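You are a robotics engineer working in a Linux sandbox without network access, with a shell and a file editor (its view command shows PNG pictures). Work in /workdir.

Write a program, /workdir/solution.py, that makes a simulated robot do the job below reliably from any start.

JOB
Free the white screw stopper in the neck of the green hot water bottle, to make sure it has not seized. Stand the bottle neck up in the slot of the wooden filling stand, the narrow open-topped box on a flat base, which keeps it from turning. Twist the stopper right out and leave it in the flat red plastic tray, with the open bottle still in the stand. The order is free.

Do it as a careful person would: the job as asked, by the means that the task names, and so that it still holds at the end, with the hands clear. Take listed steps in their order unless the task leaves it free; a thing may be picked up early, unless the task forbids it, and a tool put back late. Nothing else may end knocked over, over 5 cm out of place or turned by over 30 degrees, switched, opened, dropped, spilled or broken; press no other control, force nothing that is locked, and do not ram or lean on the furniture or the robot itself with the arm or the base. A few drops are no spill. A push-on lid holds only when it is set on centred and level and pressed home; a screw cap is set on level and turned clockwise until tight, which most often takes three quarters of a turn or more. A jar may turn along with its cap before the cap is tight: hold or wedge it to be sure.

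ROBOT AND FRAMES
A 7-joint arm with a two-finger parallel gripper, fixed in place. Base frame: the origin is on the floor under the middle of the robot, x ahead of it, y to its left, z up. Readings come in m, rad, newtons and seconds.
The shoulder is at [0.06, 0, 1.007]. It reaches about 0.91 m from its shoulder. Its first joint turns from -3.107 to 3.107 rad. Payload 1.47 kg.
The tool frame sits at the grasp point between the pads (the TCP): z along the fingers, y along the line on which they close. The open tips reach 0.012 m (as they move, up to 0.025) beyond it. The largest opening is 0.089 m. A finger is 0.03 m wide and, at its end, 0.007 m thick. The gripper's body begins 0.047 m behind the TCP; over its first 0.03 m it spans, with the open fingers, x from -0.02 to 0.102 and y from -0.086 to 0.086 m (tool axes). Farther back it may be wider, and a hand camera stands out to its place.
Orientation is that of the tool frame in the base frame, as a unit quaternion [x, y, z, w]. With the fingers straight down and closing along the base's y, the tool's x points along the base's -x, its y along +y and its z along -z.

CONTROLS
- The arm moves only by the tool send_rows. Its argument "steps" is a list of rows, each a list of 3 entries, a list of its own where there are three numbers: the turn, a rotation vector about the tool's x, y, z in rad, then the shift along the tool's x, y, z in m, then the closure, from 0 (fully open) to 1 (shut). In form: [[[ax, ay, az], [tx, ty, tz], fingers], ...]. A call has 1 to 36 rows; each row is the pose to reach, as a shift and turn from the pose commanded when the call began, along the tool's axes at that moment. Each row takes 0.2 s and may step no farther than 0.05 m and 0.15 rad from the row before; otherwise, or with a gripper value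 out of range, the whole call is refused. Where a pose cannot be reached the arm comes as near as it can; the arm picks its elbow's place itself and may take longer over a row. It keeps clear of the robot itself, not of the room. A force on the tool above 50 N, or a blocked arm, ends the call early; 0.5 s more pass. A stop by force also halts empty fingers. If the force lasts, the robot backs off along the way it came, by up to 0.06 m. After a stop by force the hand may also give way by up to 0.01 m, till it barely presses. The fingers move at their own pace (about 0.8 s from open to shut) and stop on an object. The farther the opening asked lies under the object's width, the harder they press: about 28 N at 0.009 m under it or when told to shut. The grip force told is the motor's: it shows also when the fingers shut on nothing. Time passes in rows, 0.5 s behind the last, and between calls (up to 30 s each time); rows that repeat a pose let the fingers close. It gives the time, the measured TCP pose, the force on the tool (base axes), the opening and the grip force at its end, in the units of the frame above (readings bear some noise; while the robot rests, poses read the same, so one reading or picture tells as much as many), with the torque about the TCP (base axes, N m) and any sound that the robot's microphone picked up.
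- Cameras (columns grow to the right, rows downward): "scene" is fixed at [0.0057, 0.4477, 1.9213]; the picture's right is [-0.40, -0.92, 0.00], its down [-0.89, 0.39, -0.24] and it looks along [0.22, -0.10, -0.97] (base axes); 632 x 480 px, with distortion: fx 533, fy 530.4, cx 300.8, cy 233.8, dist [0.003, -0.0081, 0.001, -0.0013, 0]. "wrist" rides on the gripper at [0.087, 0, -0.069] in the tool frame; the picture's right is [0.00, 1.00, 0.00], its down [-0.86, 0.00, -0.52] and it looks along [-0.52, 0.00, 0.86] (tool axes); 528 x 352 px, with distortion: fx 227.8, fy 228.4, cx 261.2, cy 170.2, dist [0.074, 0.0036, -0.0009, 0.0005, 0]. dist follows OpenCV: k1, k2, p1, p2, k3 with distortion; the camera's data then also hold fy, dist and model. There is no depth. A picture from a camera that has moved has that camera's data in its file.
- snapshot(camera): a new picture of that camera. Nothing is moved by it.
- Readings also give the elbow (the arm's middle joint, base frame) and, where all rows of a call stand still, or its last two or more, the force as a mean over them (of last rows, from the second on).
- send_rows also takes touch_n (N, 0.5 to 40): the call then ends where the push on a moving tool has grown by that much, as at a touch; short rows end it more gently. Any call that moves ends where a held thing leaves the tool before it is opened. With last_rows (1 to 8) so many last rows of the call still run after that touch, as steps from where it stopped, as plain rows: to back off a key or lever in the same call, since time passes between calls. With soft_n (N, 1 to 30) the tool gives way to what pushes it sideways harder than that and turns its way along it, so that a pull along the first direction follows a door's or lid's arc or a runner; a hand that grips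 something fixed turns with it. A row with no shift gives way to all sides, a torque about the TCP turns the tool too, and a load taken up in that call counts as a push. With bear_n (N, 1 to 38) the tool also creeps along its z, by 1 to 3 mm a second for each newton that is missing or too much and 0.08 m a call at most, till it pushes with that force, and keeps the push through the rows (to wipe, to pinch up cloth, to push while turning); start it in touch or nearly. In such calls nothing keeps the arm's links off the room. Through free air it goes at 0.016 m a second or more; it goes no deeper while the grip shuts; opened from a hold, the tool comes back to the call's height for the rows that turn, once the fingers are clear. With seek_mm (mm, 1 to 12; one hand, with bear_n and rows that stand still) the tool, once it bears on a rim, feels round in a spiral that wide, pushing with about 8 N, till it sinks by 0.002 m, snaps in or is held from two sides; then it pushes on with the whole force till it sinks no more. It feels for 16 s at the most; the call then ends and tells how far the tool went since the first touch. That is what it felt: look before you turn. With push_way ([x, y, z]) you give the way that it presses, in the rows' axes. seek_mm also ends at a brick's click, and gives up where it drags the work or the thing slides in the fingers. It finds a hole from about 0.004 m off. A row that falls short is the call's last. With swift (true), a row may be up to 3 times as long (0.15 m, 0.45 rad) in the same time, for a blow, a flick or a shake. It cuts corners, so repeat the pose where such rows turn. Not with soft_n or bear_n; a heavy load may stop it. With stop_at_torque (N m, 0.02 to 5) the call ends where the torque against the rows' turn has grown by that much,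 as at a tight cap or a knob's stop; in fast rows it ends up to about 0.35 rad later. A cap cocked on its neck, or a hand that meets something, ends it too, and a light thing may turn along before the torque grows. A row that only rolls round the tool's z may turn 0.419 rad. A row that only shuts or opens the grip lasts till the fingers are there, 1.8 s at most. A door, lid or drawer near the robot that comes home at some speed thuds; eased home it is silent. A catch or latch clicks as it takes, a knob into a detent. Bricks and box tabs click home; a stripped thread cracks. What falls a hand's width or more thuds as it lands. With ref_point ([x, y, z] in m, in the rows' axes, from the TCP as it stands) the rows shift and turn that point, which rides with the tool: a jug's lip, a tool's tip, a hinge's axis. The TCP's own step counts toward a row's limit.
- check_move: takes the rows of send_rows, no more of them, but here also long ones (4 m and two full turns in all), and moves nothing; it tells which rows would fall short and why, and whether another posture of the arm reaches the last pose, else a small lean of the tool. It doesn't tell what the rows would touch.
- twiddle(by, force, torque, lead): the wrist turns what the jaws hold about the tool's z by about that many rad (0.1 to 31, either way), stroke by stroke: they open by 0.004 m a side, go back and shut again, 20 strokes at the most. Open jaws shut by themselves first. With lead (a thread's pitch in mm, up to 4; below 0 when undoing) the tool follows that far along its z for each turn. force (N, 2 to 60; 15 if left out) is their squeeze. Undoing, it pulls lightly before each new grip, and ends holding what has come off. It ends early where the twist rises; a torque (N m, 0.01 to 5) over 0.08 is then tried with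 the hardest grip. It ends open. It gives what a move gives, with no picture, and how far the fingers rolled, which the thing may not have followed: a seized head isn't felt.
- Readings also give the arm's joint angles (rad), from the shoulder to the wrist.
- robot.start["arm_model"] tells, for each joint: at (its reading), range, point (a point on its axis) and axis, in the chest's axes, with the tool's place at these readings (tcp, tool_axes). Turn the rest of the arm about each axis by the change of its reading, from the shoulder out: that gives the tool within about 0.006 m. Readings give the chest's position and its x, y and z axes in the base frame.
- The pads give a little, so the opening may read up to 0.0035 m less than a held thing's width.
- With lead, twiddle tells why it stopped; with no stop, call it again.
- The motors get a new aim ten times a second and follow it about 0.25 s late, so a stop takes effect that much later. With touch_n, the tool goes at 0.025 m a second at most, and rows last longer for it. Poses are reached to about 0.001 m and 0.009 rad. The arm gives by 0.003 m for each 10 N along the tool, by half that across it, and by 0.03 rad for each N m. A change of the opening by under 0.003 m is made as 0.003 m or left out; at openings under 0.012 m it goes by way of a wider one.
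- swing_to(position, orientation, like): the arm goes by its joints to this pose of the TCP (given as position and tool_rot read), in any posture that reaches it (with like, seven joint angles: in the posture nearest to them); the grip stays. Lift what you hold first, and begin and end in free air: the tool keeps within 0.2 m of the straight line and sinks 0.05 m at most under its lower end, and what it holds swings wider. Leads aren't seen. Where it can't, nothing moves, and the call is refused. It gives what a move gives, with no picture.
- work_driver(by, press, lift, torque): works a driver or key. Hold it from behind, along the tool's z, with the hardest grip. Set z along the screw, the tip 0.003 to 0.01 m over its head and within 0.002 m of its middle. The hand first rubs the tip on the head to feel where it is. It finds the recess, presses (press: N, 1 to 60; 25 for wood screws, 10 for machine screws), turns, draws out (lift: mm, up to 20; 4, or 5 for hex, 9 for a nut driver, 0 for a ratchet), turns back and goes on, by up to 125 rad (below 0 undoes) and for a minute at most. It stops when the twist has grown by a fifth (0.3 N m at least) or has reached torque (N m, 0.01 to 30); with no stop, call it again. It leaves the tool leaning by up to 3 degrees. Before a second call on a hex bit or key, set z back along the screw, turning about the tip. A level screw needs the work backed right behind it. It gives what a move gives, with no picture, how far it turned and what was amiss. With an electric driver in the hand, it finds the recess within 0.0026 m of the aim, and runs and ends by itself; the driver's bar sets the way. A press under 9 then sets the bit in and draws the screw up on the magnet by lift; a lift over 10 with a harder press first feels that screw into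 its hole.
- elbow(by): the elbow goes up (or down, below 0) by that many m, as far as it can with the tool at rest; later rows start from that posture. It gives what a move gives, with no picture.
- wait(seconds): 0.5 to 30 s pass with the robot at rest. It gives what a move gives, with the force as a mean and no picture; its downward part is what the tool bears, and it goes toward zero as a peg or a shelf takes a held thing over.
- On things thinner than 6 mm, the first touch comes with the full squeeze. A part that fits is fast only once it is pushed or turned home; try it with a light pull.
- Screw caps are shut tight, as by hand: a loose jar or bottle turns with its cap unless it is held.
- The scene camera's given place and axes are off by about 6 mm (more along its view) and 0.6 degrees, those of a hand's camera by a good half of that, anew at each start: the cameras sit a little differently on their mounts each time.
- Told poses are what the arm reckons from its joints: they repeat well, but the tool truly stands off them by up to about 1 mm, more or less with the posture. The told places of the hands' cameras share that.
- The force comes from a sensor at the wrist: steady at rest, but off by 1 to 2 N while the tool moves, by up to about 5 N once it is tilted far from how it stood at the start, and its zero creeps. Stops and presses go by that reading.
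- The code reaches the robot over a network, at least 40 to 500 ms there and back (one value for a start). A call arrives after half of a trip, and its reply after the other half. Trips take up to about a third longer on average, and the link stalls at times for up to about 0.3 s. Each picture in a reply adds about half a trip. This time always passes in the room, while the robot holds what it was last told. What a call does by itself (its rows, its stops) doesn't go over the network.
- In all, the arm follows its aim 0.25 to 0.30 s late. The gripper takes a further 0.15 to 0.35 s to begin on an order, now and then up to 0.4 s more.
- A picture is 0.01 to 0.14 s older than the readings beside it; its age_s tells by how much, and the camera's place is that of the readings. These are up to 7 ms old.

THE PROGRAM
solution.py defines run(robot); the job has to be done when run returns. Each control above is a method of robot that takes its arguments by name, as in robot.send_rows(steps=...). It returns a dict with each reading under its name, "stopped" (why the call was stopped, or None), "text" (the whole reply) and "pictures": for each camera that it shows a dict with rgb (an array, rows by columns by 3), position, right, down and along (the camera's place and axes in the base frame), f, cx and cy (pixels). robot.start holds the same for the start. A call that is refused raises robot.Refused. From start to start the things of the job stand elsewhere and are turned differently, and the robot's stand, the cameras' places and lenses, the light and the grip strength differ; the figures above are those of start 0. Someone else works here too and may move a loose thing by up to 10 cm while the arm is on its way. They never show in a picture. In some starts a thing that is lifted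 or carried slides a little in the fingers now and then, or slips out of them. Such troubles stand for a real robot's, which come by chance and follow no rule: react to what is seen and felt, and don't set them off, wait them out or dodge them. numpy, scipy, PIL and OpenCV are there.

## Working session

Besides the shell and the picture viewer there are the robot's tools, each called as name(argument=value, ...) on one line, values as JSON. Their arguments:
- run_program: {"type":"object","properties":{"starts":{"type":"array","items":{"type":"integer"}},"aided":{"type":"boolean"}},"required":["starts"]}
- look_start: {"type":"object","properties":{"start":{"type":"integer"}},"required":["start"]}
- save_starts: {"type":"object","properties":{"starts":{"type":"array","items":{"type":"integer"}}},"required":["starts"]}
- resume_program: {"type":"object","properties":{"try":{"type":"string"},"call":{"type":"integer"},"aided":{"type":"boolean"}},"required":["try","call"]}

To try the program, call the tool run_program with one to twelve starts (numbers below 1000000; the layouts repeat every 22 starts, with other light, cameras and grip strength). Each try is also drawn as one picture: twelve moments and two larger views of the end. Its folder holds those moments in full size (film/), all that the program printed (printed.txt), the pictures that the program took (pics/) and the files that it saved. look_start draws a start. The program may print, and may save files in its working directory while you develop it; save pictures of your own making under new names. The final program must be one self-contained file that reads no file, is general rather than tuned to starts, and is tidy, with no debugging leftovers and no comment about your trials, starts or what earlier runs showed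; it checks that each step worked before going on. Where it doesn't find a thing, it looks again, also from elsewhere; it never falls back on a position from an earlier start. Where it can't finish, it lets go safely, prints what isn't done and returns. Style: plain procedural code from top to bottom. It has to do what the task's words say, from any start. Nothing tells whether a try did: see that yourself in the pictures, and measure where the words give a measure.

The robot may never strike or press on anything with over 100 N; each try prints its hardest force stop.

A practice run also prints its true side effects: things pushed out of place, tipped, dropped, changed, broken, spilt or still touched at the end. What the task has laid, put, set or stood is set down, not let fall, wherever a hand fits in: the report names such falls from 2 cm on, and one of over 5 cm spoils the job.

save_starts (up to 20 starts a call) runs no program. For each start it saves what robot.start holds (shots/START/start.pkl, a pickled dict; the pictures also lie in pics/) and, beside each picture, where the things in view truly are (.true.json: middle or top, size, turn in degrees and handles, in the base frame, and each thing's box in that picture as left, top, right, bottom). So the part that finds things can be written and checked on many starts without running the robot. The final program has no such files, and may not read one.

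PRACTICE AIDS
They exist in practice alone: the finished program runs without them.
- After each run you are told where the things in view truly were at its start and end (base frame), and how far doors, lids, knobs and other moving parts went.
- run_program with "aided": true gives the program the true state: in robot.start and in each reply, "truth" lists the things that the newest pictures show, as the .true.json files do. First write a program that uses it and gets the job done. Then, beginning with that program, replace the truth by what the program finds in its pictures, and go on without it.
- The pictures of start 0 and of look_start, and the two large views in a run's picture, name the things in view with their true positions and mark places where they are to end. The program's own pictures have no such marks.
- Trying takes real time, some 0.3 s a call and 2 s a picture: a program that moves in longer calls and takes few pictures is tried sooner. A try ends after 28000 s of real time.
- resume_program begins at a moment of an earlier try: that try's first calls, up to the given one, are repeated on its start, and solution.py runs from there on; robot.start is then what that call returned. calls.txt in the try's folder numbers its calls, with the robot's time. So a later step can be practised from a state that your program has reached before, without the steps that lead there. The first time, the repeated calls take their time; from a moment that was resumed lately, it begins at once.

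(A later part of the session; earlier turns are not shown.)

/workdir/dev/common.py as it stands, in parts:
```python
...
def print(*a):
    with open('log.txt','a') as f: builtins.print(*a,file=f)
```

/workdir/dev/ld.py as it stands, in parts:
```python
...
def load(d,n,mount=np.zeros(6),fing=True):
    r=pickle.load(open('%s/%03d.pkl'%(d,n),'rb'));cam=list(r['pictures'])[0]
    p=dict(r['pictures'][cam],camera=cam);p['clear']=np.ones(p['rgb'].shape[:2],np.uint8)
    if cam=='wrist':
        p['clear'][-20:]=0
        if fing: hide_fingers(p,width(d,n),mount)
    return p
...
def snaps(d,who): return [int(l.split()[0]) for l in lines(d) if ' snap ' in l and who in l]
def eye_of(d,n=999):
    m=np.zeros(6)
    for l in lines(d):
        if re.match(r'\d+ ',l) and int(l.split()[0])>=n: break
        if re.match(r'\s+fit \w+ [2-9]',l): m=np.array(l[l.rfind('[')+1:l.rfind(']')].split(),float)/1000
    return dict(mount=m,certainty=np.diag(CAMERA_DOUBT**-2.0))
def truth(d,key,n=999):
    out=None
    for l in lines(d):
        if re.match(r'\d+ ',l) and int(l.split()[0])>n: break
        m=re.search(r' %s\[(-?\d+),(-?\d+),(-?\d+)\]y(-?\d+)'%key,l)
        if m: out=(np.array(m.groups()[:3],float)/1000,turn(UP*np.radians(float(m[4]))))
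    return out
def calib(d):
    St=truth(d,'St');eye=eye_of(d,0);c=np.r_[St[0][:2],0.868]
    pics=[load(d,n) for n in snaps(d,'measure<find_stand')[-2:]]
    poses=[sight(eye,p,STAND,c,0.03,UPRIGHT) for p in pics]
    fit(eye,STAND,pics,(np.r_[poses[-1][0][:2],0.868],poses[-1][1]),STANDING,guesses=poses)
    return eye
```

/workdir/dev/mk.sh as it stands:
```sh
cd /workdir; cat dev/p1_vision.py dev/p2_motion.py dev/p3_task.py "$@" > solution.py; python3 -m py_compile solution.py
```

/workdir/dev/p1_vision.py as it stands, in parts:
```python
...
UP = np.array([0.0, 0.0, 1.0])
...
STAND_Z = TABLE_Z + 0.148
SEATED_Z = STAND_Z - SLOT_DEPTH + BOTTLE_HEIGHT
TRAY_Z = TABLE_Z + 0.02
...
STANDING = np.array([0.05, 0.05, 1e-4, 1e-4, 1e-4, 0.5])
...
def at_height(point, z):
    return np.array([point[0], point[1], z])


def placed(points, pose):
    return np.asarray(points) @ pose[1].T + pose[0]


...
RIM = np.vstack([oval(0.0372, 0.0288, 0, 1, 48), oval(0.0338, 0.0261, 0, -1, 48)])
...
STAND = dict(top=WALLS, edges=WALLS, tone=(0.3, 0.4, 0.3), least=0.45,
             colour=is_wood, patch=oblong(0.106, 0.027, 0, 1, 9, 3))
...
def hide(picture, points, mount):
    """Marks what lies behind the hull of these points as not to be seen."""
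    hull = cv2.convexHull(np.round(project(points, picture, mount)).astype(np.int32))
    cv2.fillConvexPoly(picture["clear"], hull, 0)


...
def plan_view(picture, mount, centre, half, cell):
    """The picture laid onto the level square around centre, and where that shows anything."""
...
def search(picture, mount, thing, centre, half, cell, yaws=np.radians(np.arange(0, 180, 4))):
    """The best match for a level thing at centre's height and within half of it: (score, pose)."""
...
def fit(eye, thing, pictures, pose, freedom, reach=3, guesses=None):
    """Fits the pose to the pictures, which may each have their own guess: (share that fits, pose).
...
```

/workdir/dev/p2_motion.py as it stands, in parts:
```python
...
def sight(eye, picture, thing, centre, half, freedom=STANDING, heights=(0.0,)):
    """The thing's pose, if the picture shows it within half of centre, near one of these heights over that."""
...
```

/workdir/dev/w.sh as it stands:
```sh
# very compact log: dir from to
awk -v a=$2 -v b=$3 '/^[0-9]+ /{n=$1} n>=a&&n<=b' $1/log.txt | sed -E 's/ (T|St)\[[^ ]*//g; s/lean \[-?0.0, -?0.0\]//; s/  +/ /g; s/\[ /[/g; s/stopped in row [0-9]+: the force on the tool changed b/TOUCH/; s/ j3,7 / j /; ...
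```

View /workdir/runs/017_start45/film.png

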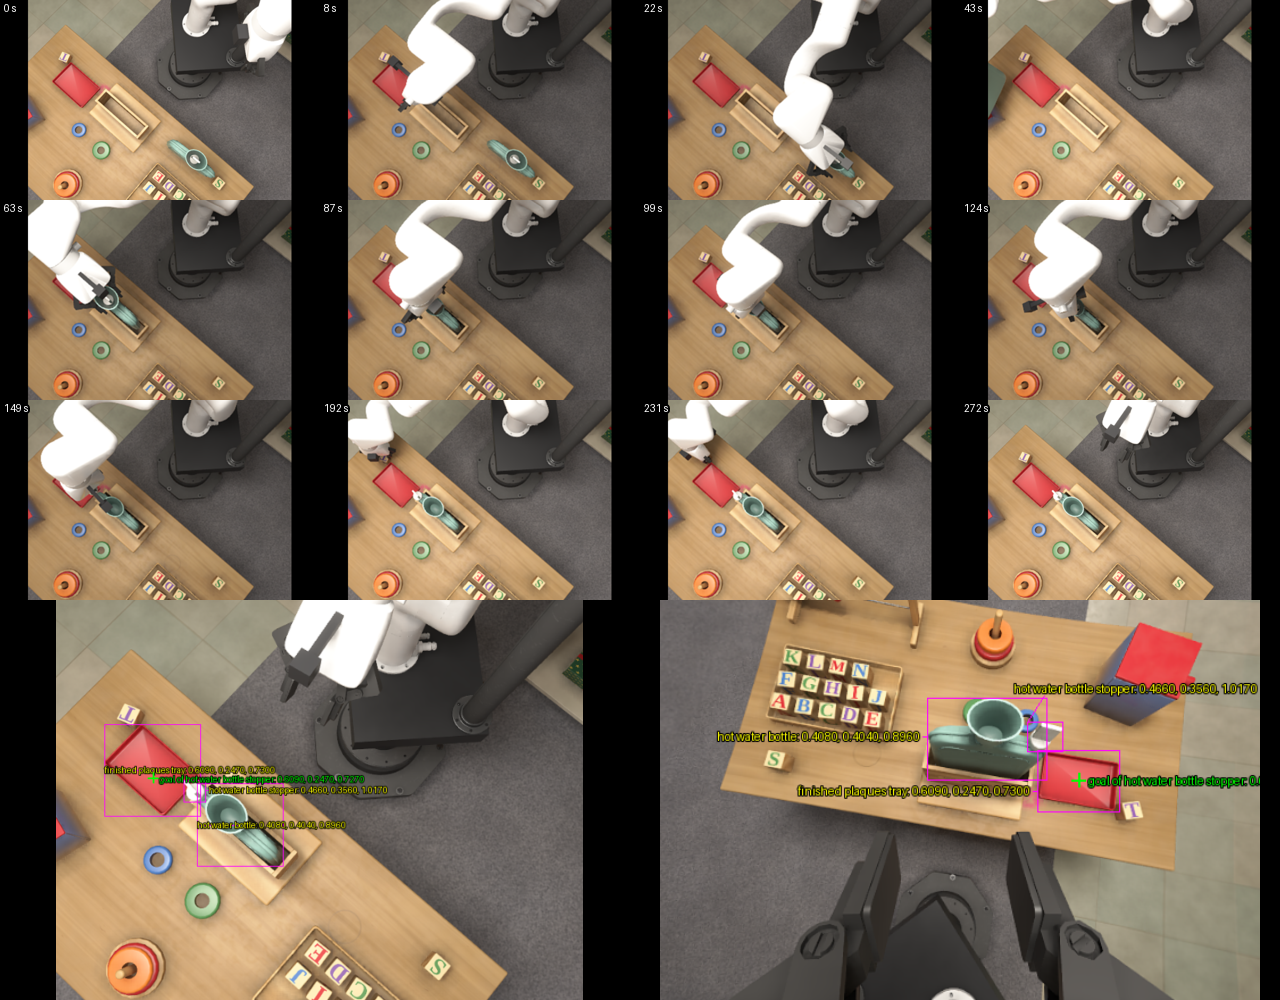

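```bash
cd /workdir && cat dev/ld.py dev/mont.py dev/ed.py; sh dev/w.sh runs/017_start45 110 125 170 | sed -E 's/ B\[[^ ]*//'; grep -h -A3 "snap wrist pick_up" runs/017_start4[678]/log.txt | grep -E "snap|spot" | cut -c1-150; ls runs/017_start45/pics | tail -30
```

```text
import sys,pickle,re,glob,numpy as np
sys.path.insert(0,'/workdir')
from solution import *
np.set_printoptions(precision=1,suppress=True,linewidth=200)
def load(d,n,mount=np.zeros(6),fing=True):
    r=pickle.load(open('%s/%03d.pkl'%(d,n),'rb'));cam=list(r['pictures'])[0]
    p=dict(r['pictures'][cam],camera=cam);p['clear']=np.ones(p['rgb'].shape[:2],np.uint8)
    if cam=='wrist':
        p['clear'][-20:]=0
        if fing: hide_fingers(p,width(d,n),mount)
    return p
def lines(d): return open(d+'/log.txt').read().split('\n')
def width(d,n):
    w=0.0887
    for l in lines(d):
        m=re.match(r'(\d+) .* w ([\d.]+)',l)
        if m and int(m[1])<n: w=float(m[2])
    return w
def snaps(d,who): return [int(l.split()[0]) for l in lines(d) if ' snap ' in l and who in l]
def eye_of(d,n=999):
    m=np.zeros(6)
    for l in lines(d):
        if re.match(r'\d+ ',l) and int(l.split()[0])>=n: break
        if re.match(r'\s+fit \w+ [2-9]',l): m=np.array(l[l.rfind('[')+1:l.rfind(']')].split(),float)/1000
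    return dict(mount=m,certainty=np.diag(CAMERA_DOUBT**-2.0))
def truth(d,key,n=999):
    out=None
    for l in lines(d):
        if re.match(r'\d+ ',l) and int(l.split()[0])>n: break
        m=re.search(r' %s\[(-?\d+),(-?\d+),(-?\d+)\]y(-?\d+)'%key,l)
        if m: out=(np.array(m.groups()[:3],float)/1000,turn(UP*np.radians(float(m[4]))))
    return out
def calib(d):
    St=truth(d,'St');eye=eye_of(d,0);c=np.r_[St[0][:2],0.868]
    pics=[load(d,n) for n in snaps(d,'measure<find_stand')[-2:]]
    poses=[sight(eye,p,STAND,c,0.03,UPRIGHT) for p in pics]
    fit(eye,STAND,pics,(np.r_[poses[-1][0][:2],0.868],poses[-1][1]),STANDING,guesses=poses)
    return eye
import sys,pickle,cv2,numpy as np
d=sys.argv[1];cols=int(sys.argv[2]);sc=float(sys.argv[3]);ims=[]
for n in sys.argv[4:]:
    if n.endswith('.png'): im=cv2.imread(f'{d}/{n}')
    else:
        r=pickle.load(open(f'{d}/{n}.pkl','rb')); im=list(r['pictures'].values())[0]['rgb'][...,::-1].copy()
    im=cv2.resize(im,(int(528*sc),int(352*sc)),interpolation=cv2.INTER_CUBIC)
    cv2.putText(im,n,(5,20),0,0.6,(0,255,255),2);ims.append(im)
while len(ims)%cols: ims.append(ims[0]*0)
cv2.imwrite('/tmp/m.png',np.vstack([np.hstack(ims[i:i+cols]) for i in range(0,len(ims),cols)]))
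import re
V,M,T='/workdir/dev/p1_vision.py','/workdir/dev/p2_motion.py','/workdir/dev/p3_task.py'
def sub(f,a,b):
    s=open(f).read();assert a in s,a;open(f,'w').write(s.replace(a,b))
def fn(f,name,new):
    s=open(f).read();m=re.search(r'^def %s\(.*?(?=^\n\n|\Z)'%name,s,re.S|re.M);assert m,name
    open(f,'w').write(s[:m.start()]+new.lstrip('\n')+s[m.end():])

110 fingers<pick_up_stopper [356 345 1175] w 0.0502 j 0.045 1.784 S[466,356,1017]y129t0
111 hover<pick_up_stopper [79.4 61. 1135] w 0.0502 j 0.0 -1.747 S[466,356,1017]y129t0
112 pick_up_stopper<move_stopper [79.5 61.2 1082] w 0.0502 j -0.002 -1.745 ["out of reach, approached as far as the arm can: row 7 (row 7: the arm would meet the robot's 
113 rise<pick_up_stopper [79.8 61.1 1088] w 0.0502 j -0.002 -1.744 S[466,356,1017]y129t0
114 fingers<take [79.8 61.2 1088] w 0.0 j -0.002 -1.744 S[466,356,1017]y129t0
115 fingers<take [79.8 61.2 1088] w 0.0505 j -0.002 -1.744 S[466,356,1017]y129t0
116 rise_to<hover [79.5 60.9 1136 ] w 0.0505 j -0.002 -1.744 S[466,356,1017]y129t0
117 hover<withdraw [267 294 1266] w 0.0505 j 0.014 -0.019 S[466,356,1017]y129t0

110 snap wrist pick_up_stopper<move_stopper B[369,438,896]y138t0 S[320,-306,15]y25t92 T[573,282,730]y-45t0 St[368,439,794]y-45t0
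113 snap wrist pick_up_stopper<move_stopper B[369,438,896]y138t0 S[320,-306,15]y25t92 T[573,282,730]y-45t0 St[368,439,794]y-45t0
    spot (array([121.3,  24.3, 756. ]), 100)
123 snap wrist pick_up_stopper<move_stopper B[369,438,896]y138t0 S[320,-306,15]y25t92 T[573,282,730]y-45t0
126 snap wrist pick_up_stopper<move_stopper B[369,438,896]y138t0 S[320,-306,15]y25t92 T[573,282,730]y-45t0
    spot (array([617.9, 161.9, 756. ]), 91)
137 snap wrist pick_up_stopper<move_stopper B[369,438,896]y138t0 S[320,-306,15]y25t92 T[573,282,730]y-45t0 St[368,439,794]y-45t0
140 snap wrist pick_up_stopper<move_stopper B[369,438,896]y138t0 S[320,-306,15]y25t92 T[573,282,730]y-45t0 St[368,439,794]y-45t0
    spot (array([201.4, 734.9, 756. ]), -48)
80 snap wrist pick_up_stopper<move_stopper B[366,440,896]y-42t0 S[546,339,753]y-113t0 T[574,282,730]y-45t0 St[368,439,794]y-45t0
83 snap wrist pick_up_stopper<move_stopper B[366,440,896]y-42t0 S[546,339,753]y-113t0 T[574,282,730]y-45t0
    spot (array([545.2, 339.2, 740. ]), -114)
75 snap wrist pick_up_stopper<move_stopper B[296,434,896]y136t0 S[493,121,735]y27t91 T[503,282,730]y-45t0 St[297,439,794]y-45t0
78 snap wrist pick_up_stopper<move_stopper B[296,434,896]y136t0 S[493,121,735]y27t91 T[503,282,730]y-45t0 St[297,439,794]y-45t0
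    spot (array([500.5, 107.9, 740. ]), -54)
040_wrist.json
040_wrist.png
045_wrist.json
045_wrist.png
047_wrist.json
047_wrist.png
050_wrist.json
050_wrist.png
053_wrist.json
053_wrist.png
073_wrist.json
073_wrist.png
090_wrist.json
090_wrist.png
094_wrist.json
094_wrist.png
096_wrist.json
096_wrist.png
100_wrist.json
100_wrist.png
103_wrist.json
103_wrist.png
116_wrist.json
116_wrist.png
119_wrist.json
119_wrist.png
133_wrist.json
133_wrist.png
136_wrist.json
136_wrist.png
```

```bash
cd /workdir && python3 - <<'E'
import pickle,cv2,numpy as np
ims=[]
for d,ns in (('45',(78,81)),('48',(75,78)),('46',(137,140))):
    row=[]
    for n in ns:
        r=pickle.load(open('runs/017_start%s/%03d.pkl'%(d,n),'rb'));row.append(r['pictures']['wrist']['rgb'][...,::-1])
    ims.append(np.hstack(row))
cv2.imwrite('/tmp/m.png',np.vstack(ims))
E
```

```text
(no output)
```

View /tmp/m.png

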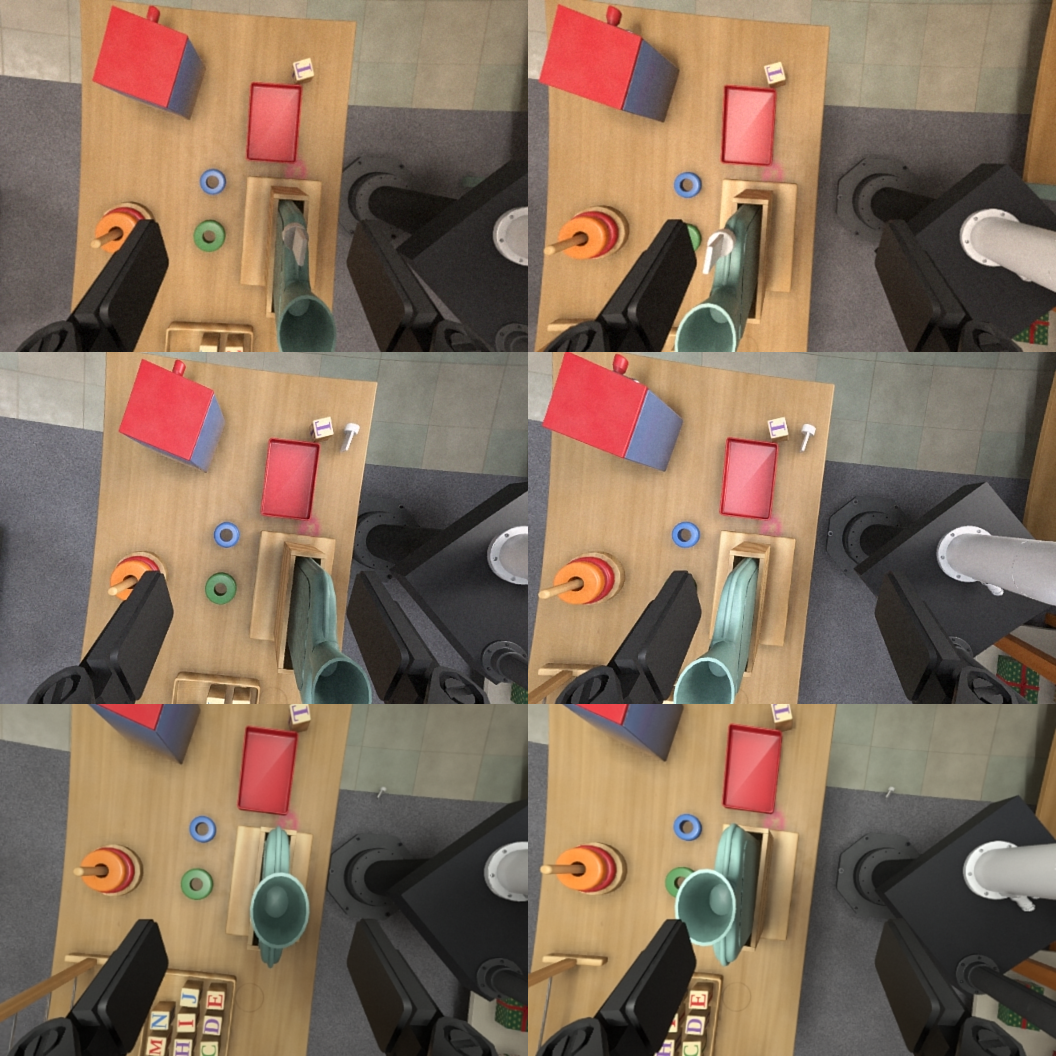

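```bash
cd /workdir && sh dev/mk.sh && cat > /tmp/t1.py <<'E'
import sys;sys.path.insert(0,'/workdir/dev')
from ld import *
import time
def whiteness(picture, mount, centre, half, cell):
    rgb, shown = plan_view(picture, mount, centre, half, cell)
    white = np.maximum(2 * rgb.min(axis=2) - rgb.max(axis=2), 0)
    return cv2.morphologyEx(white, cv2.MORPH_TOPHAT, np.ones((17, 17))) * shown
def ws(eye,pictures,before,centre,half,heights):
    cell=0.003;out=[]
    for z in heights:
        now=np.prod([whiteness(p,eye['mount'],centre+z*UP,half,cell) for p in pictures],axis=0)**(1/len(pictures))
        old=np.max([whiteness(p,eye['mount'],centre+z*UP,half,cell) for p in before],axis=0)
        n=now-cv2.dilate(old,np.ones((5,5)))
        n=np.maximum(n,0)
        _,c,_,pk=cv2.minMaxLoc(cv2.GaussianBlur(n,(0,0),3))
        out.append((round(c),((centre+np.r_[(np.array(pk)-len(n)//2)*cell,z])*1000).round()))
    return sorted(out,key=lambda a:-a[0])[:2]
for s in (45,46,47,48):
    d='runs/017_start%d'%s
    ns=snaps(d,'pick_up_stopper');eye=eye_of(d)
    before=[load(d,n,eye['mount']) for n in snaps(d,'measure<find_stand')]
    B=truth(d,'B')[0];T=truth(d,'T')[0]
    cs=[at_height((B+T)/2,TRAY_Z),at_height(T,TRAY_Z),at_height(B,TRAY_Z)]
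    for k in range(0,len(ns),2):
        pics=[load(d,n,eye['mount']) for n in ns[k:k+2]]
        t=time.time()
        print(s,ns[k],truth(d,'S',ns[k])[0]*1000,ws(eye,pics,before,cs[k//2],0.35,np.arange(0,0.3,0.008)),round(time.time()-t,1))
E
python3 /tmp/t1.py
cat > /tmp/t2.py <<'E'
import sys;sys.path.insert(0,'/workdir/dev')
from ld import *
for d in sorted(glob.glob('runs/01[4-7]_*')):
    ns=snaps(d,'find_bottle')
    if len(ns)<2: continue
    eye=calib(d)
    n=ns[-1];B=truth(d,'B',n);St=truth(d,'St')
    if abs(B[0][2]-0.896)>0.003: continue
    p=load(d,n,eye['mount']);c=at_height(B[0],STAND_Z)
    sc,_=search(p,eye['mount'],STAND,c,0.12,(p['position'][2]-STAND_Z)/p['f'])
    s=sight(eye,p,STAND,c,0.12)
    print(d,n,'%.2f'%sc,B[0][:2]*1000,St[0][:2]*1000,s and s[0]*1000)
E
python3 /tmp/t2.py
```

```text
45 78 [ 466.  356. 1017.] [(116, array([658., 122., 740.])), (116, array([658., 124., 748.]))] 1.4
45 92 [ 466.  356. 1017.] [(87, array([657., 127., 740.])), (87, array([654., 127., 756.]))] 1.3
45 106 [ 466.  356. 1017.] [(106, array([660., 122., 740.])), (106, array([654., 128., 756.]))] 1.4
46 110 [ 320. -306.   15.] [(97, array([624., 156., 740.])), (97, array([621., 159., 748.]))] 1.4
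46 123 [ 320. -306.   15.] [(82, array([618., 162., 748.])), (82, array([618., 165., 756.]))] 1.4
46 137 [ 320. -306.   15.] [(97, array([624., 156., 740.])), (97, array([621., 162., 748.]))] 1.4
47 80 [546. 339. 753.] [(162, array([545., 340., 740.])), (161, array([545., 340., 748.]))] 1.4
48 75 [493. 121. 735.] [(131, array([504., 100., 740.])), (129, array([504., 103., 748.]))] 1.4
runs/016_start44 28 0.24 [366. 367.] [368. 368.] None
runs/017_start45 34 0.22 [407. 401.] [403. 403.] None
runs/017_start46 65 0.20 [367. 436.] [368. 439.] None
runs/017_start47 35 0.23 [366. 439.] [368. 439.] None
runs/017_start48 30 0.27 [296. 435.] [297. 439.] None
runs/017_start49 32 0.23 [403. 331.] [400. 328.] None
runs/017_start50 30 0.42 [343. 485.] [297. 438.] None
runs/017_start51 75 0.24 [439. 367.] [438. 368.] None
```

```bash
cd /workdir && python3 - <<'E'
s=open('/tmp/t1.py').read()
s=s.replace("before=[load(d,n,eye['mount']) for n in snaps(d,'measure<find_stand')]","before=[load(d,1)]")
s=s.replace("whiteness(p,eye['mount'],centre+z*UP,half,cell) for p in before","whiteness(p,np.zeros(6),centre+z*UP,half,cell) for p in before").replace("np.ones((5,5))","np.ones((15,15))")
open('/tmp/t1.py','w').write(s)
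E
python3 /tmp/t1.py
cat > /tmp/t2.py <<'E'
import sys;sys.path.insert(0,'/workdir/dev')
from ld import *
ims=[]
for d in sorted(glob.glob('runs/01[4-7]_*')):
    ns=snaps(d,'find_bottle')
    if len(ns)<2: continue
    eye=calib(d)
    n=ns[-1];B=truth(d,'B',n);St=truth(d,'St')
    if abs(B[0][2]-0.896)>0.003: continue
    for n in [n]+snaps(d,'measure<move_stopper'):
        p=load(d,n,eye['mount']);c=at_height(B[0],STAND_Z)
        hide(p,placed(1.05*RIM[:,:3],(at_height(B[0],SEATED_Z),B[1])),eye['mount'])
        sc,g=search(p,eye['mount'],STAND,c,0.12,(p['position'][2]-STAND_Z)/p['f'])
        q,s=fit(eye,STAND,[p],g,STANDING)
        print(d,n,'%.2f %.2f'%(sc,q),B[0][:2]*1000,St[0][:2]*1000,s and s[0]*1000)
        if d[-2:] in('50','49'): ims.append(p['rgb'][...,::-1])
cv2.imwrite('/tmp/m.png',cv2.resize(np.vstack([np.hstack(ims[:3]),np.hstack(ims[3:])]),None,fx=.8,fy=.8))
E
python3 /tmp/t2.py
```

```text
45 78 [ 466.  356. 1017.] [(83, array([157.,  32., 812.])), (66, array([157.,  43., 820.]))] 1.0
45 92 [ 466.  356. 1017.] [(64, array([960., 253., 748.])), (64, array([960., 322., 876.]))] 1.0
45 106 [ 466.  356. 1017.] [(133, array([ 72.,  53., 756.])), (128, array([ 84.,  53., 764.]))] 1.0
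46 110 [ 320. -306.   15.] [(86, array([120.,   9., 756.])), (86, array([120.,  18., 764.]))] 1.0
46 123 [ 320. -306.   15.] [(62, array([924., 288., 740.])), (61, array([924., 291., 748.]))] 1.0
46 137 [ 320. -306.   15.] [(58, array([120.,  87., 812.])), (57, array([108.,  87., 804.]))] 0.9
47 80 [546. 339. 753.] [(157, array([545., 337., 748.])), (156, array([545., 340., 756.]))] 1.0
48 75 [493. 121. 735.] [(84, array([498., 103., 748.])), (82, array([501.,  97., 740.]))] 1.0
runs/016_start44 28 0.25 0.36 [366. 367.] [368. 368.] [333. 302. 868.]
runs/016_start44 30 0.29 0.61 [366. 367.] [368. 368.] [403.1 371.3 868. ]
runs/016_start44 32 0.25 0.59 [366. 367.] [368. 368.] [344.5 344.4 868. ]
runs/017_start45 34 0.21 0.42 [407. 401.] [403. 403.] [405.3 496.7 868. ]
runs/017_start45 36 0.24 0.38 [407. 401.] [403. 403.] [304.9 338.8 868. ]
runs/017_start45 38 0.23 0.37 [407. 401.] [403. 403.] [453.7 504.9 868. ]
runs/017_start46 65 0.24 0.51 [367. 436.] [368. 439.] [405.5 450.4 868. ]
runs/017_start46 67 0.24 0.34 [367. 436.] [368. 439.] [371.6 444.6 868. ]
runs/017_start46 69 0.22 0.38 [367. 436.] [368. 439.] [383.3 513.3 868. ]
runs/017_start47 35 0.24 0.49 [366. 439.] [368. 439.] [363.5 345.5 868. ]
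runs/017_start47 37 0.24 0.35 [366. 439.] [368. 439.] [302.8 410.1 868. ]
runs/017_start47 39 0.25 0.59 [366. 439.] [368. 439.] [372.9 444.4 868. ]
runs/017_start48 30 0.27 0.39 [296. 435.] [297. 439.] [232.8 395.3 868. ]
runs/017_start48 32 0.22 0.37 [296. 435.] [297. 439.] [244.7 397.7 868. ]
runs/017_start48 34 0.24 0.43 [296. 435.] [297. 439.] [345.7 536.7 868. ]
runs/017_start49 32 0.24 0.46 [403. 331.] [400. 328.] [338.5 296.5 868. ]
runs/017_start49 34 0.24 0.65 [403. 331.] [400. 328.] [407.6 338.8 868. ]
runs/017_start49 36 0.22 0.68 [403. 331.] [400. 328.] [407.9 338.6 868. ]
runs/017_start50 30 0.55 0.83 [343. 485.] [297. 438.] [295.9 439.7 868. ]
runs/017_start50 32 0.49 0.79 [343. 485.] [297. 438.] [295.9 440.4 868. ]
runs/017_start50 34 0.53 0.83 [343. 485.] [297. 438.] [295.6 439.8 868. ]
runs/017_start51 75 0.24 0.32 [439. 367.] [438. 368.] [377.9 333.2 868. ]
runs/017_start51 77 0.28 0.40 [439. 367.] [438. 368.] [337.6 301.  868. ]
runs/017_start51 79 0.25 0.51 [439. 367.] [438. 368.] [418.5 345.  868. ]
```

View /tmp/m.png

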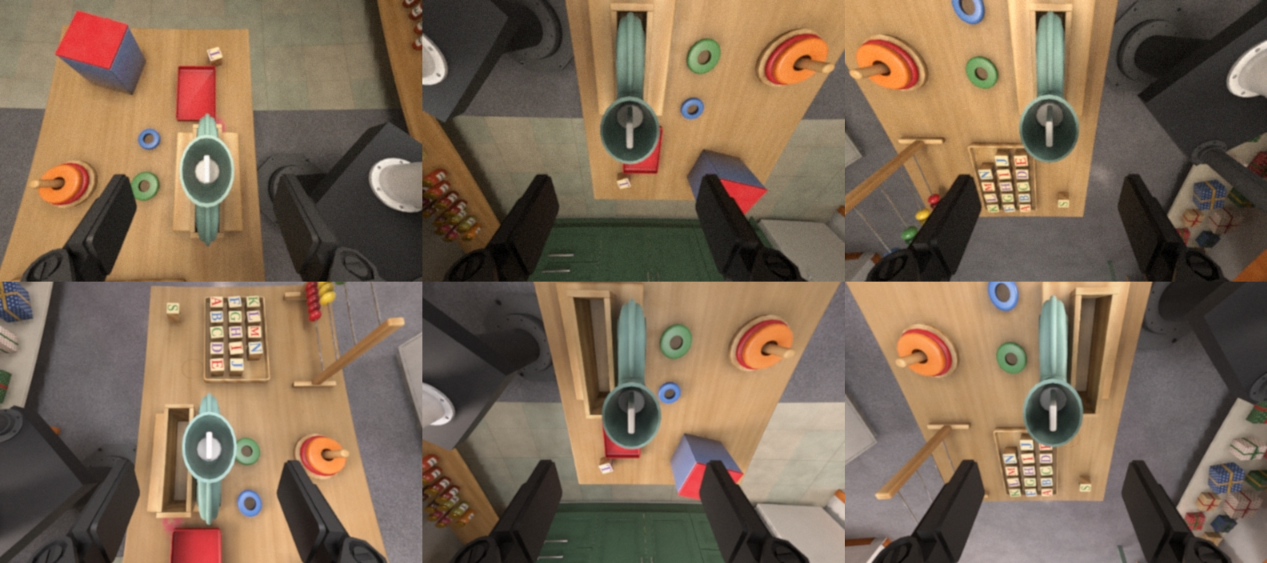

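```bash
cd /workdir && cat > /tmp/t3.py <<'E'
import sys;sys.path.insert(0,'/workdir/dev')
from ld import *
rows=[]
for s,n,pts in ((45,78,[(466,356,1010),(656,123,750)]),(45,81,[(466,356,1010),(656,123,750)]),(45,106,[(466,356,1010),(656,123,750)]),(45,109,[(466,356,1010),(656,123,750)]),(47,80,[(545,339,745),(621,159,750)]),(47,83,[(545,339,745),(621,159,750)]),(48,75,[(500,108,740),(551,159,750)]),(48,78,[(500,108,740),(551,159,750)])):
    d='runs/017_start%d'%s;eye=eye_of(d);p=load(d,n,eye['mount']);col=[]
    for c in pts:
        rgb,sh=plan_view(p,eye['mount'],np.array(c)/1000,0.045,0.003)
        w=np.maximum(2*rgb.min(2)-rgb.max(2),0);t=cv2.morphologyEx(w,cv2.MORPH_TOPHAT,np.ones((17,17)))
        m=rgb[10:21,10:21].reshape(-1,3);k=np.argsort(-w[10:21,10:21].ravel())[:20]
        print(s,n,c,m[k].mean(0),'sat %.2f'%(1-(m[k].min(1)/m[k].max(1)).mean()),'top',round(cv2.GaussianBlur(t*sh,(0,0),3)[10:21,10:21].max()))
        col.append(cv2.resize((rgb*(0.5+0.5*sh[...,None]))[...,::-1],None,fx=5,fy=5))
    rows.append(np.vstack(col))
cv2.imwrite('/tmp/m.png',np.hstack(rows))
E
python3 /tmp/t3.py
```

```text
45 78 (466, 356, 1010) [158.2 140.7 123.3] sat 0.22 top 69
45 78 (656, 123, 750) [240.8 211.6 194.7] sat 0.19 top 112
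45 81 (466, 356, 1010) [252.7 245.5 235.2] sat 0.07 top 121
45 81 (656, 123, 750) [244.7 219.5 203.3] sat 0.17 top 121
45 106 (466, 356, 1010) [249.6 242.1 238.5] sat 0.04 top 157
45 106 (656, 123, 750) [235.4 204.4 187.9] sat 0.20 top 101
45 109 (466, 356, 1010) [254.4 249.6 243. ] sat 0.04 top 113
45 109 (656, 123, 750) [242.3 214.6 199. ] sat 0.18 top 111
47 80 (545, 339, 745) [235.5 231.5 230.5] sat 0.02 top 159
47 80 (621, 159, 750) [246.7 228.1 219.3] sat 0.12 top 119
47 83 (545, 339, 745) [244.3 238.3 235.8] sat 0.03 top 169
47 83 (621, 159, 750) [238.3 215.8 209.7] sat 0.13 top 108
48 75 (500, 108, 740) [252.1 247.5 249. ] sat 0.02 top 130
48 75 (551, 159, 750) [251.1 235.9 231.4] sat 0.09 top 126
48 78 (500, 108, 740) [250.9 245.7 247.1] sat 0.02 top 132
48 78 (551, 159, 750) [251.9 236.8 230. ] sat 0.09 top 125[ WARN:0@0.242] global loadsave.cpp:1063 imwrite_ Unsupported depth image for selected encoder is fallbacked to CV_8U.
```

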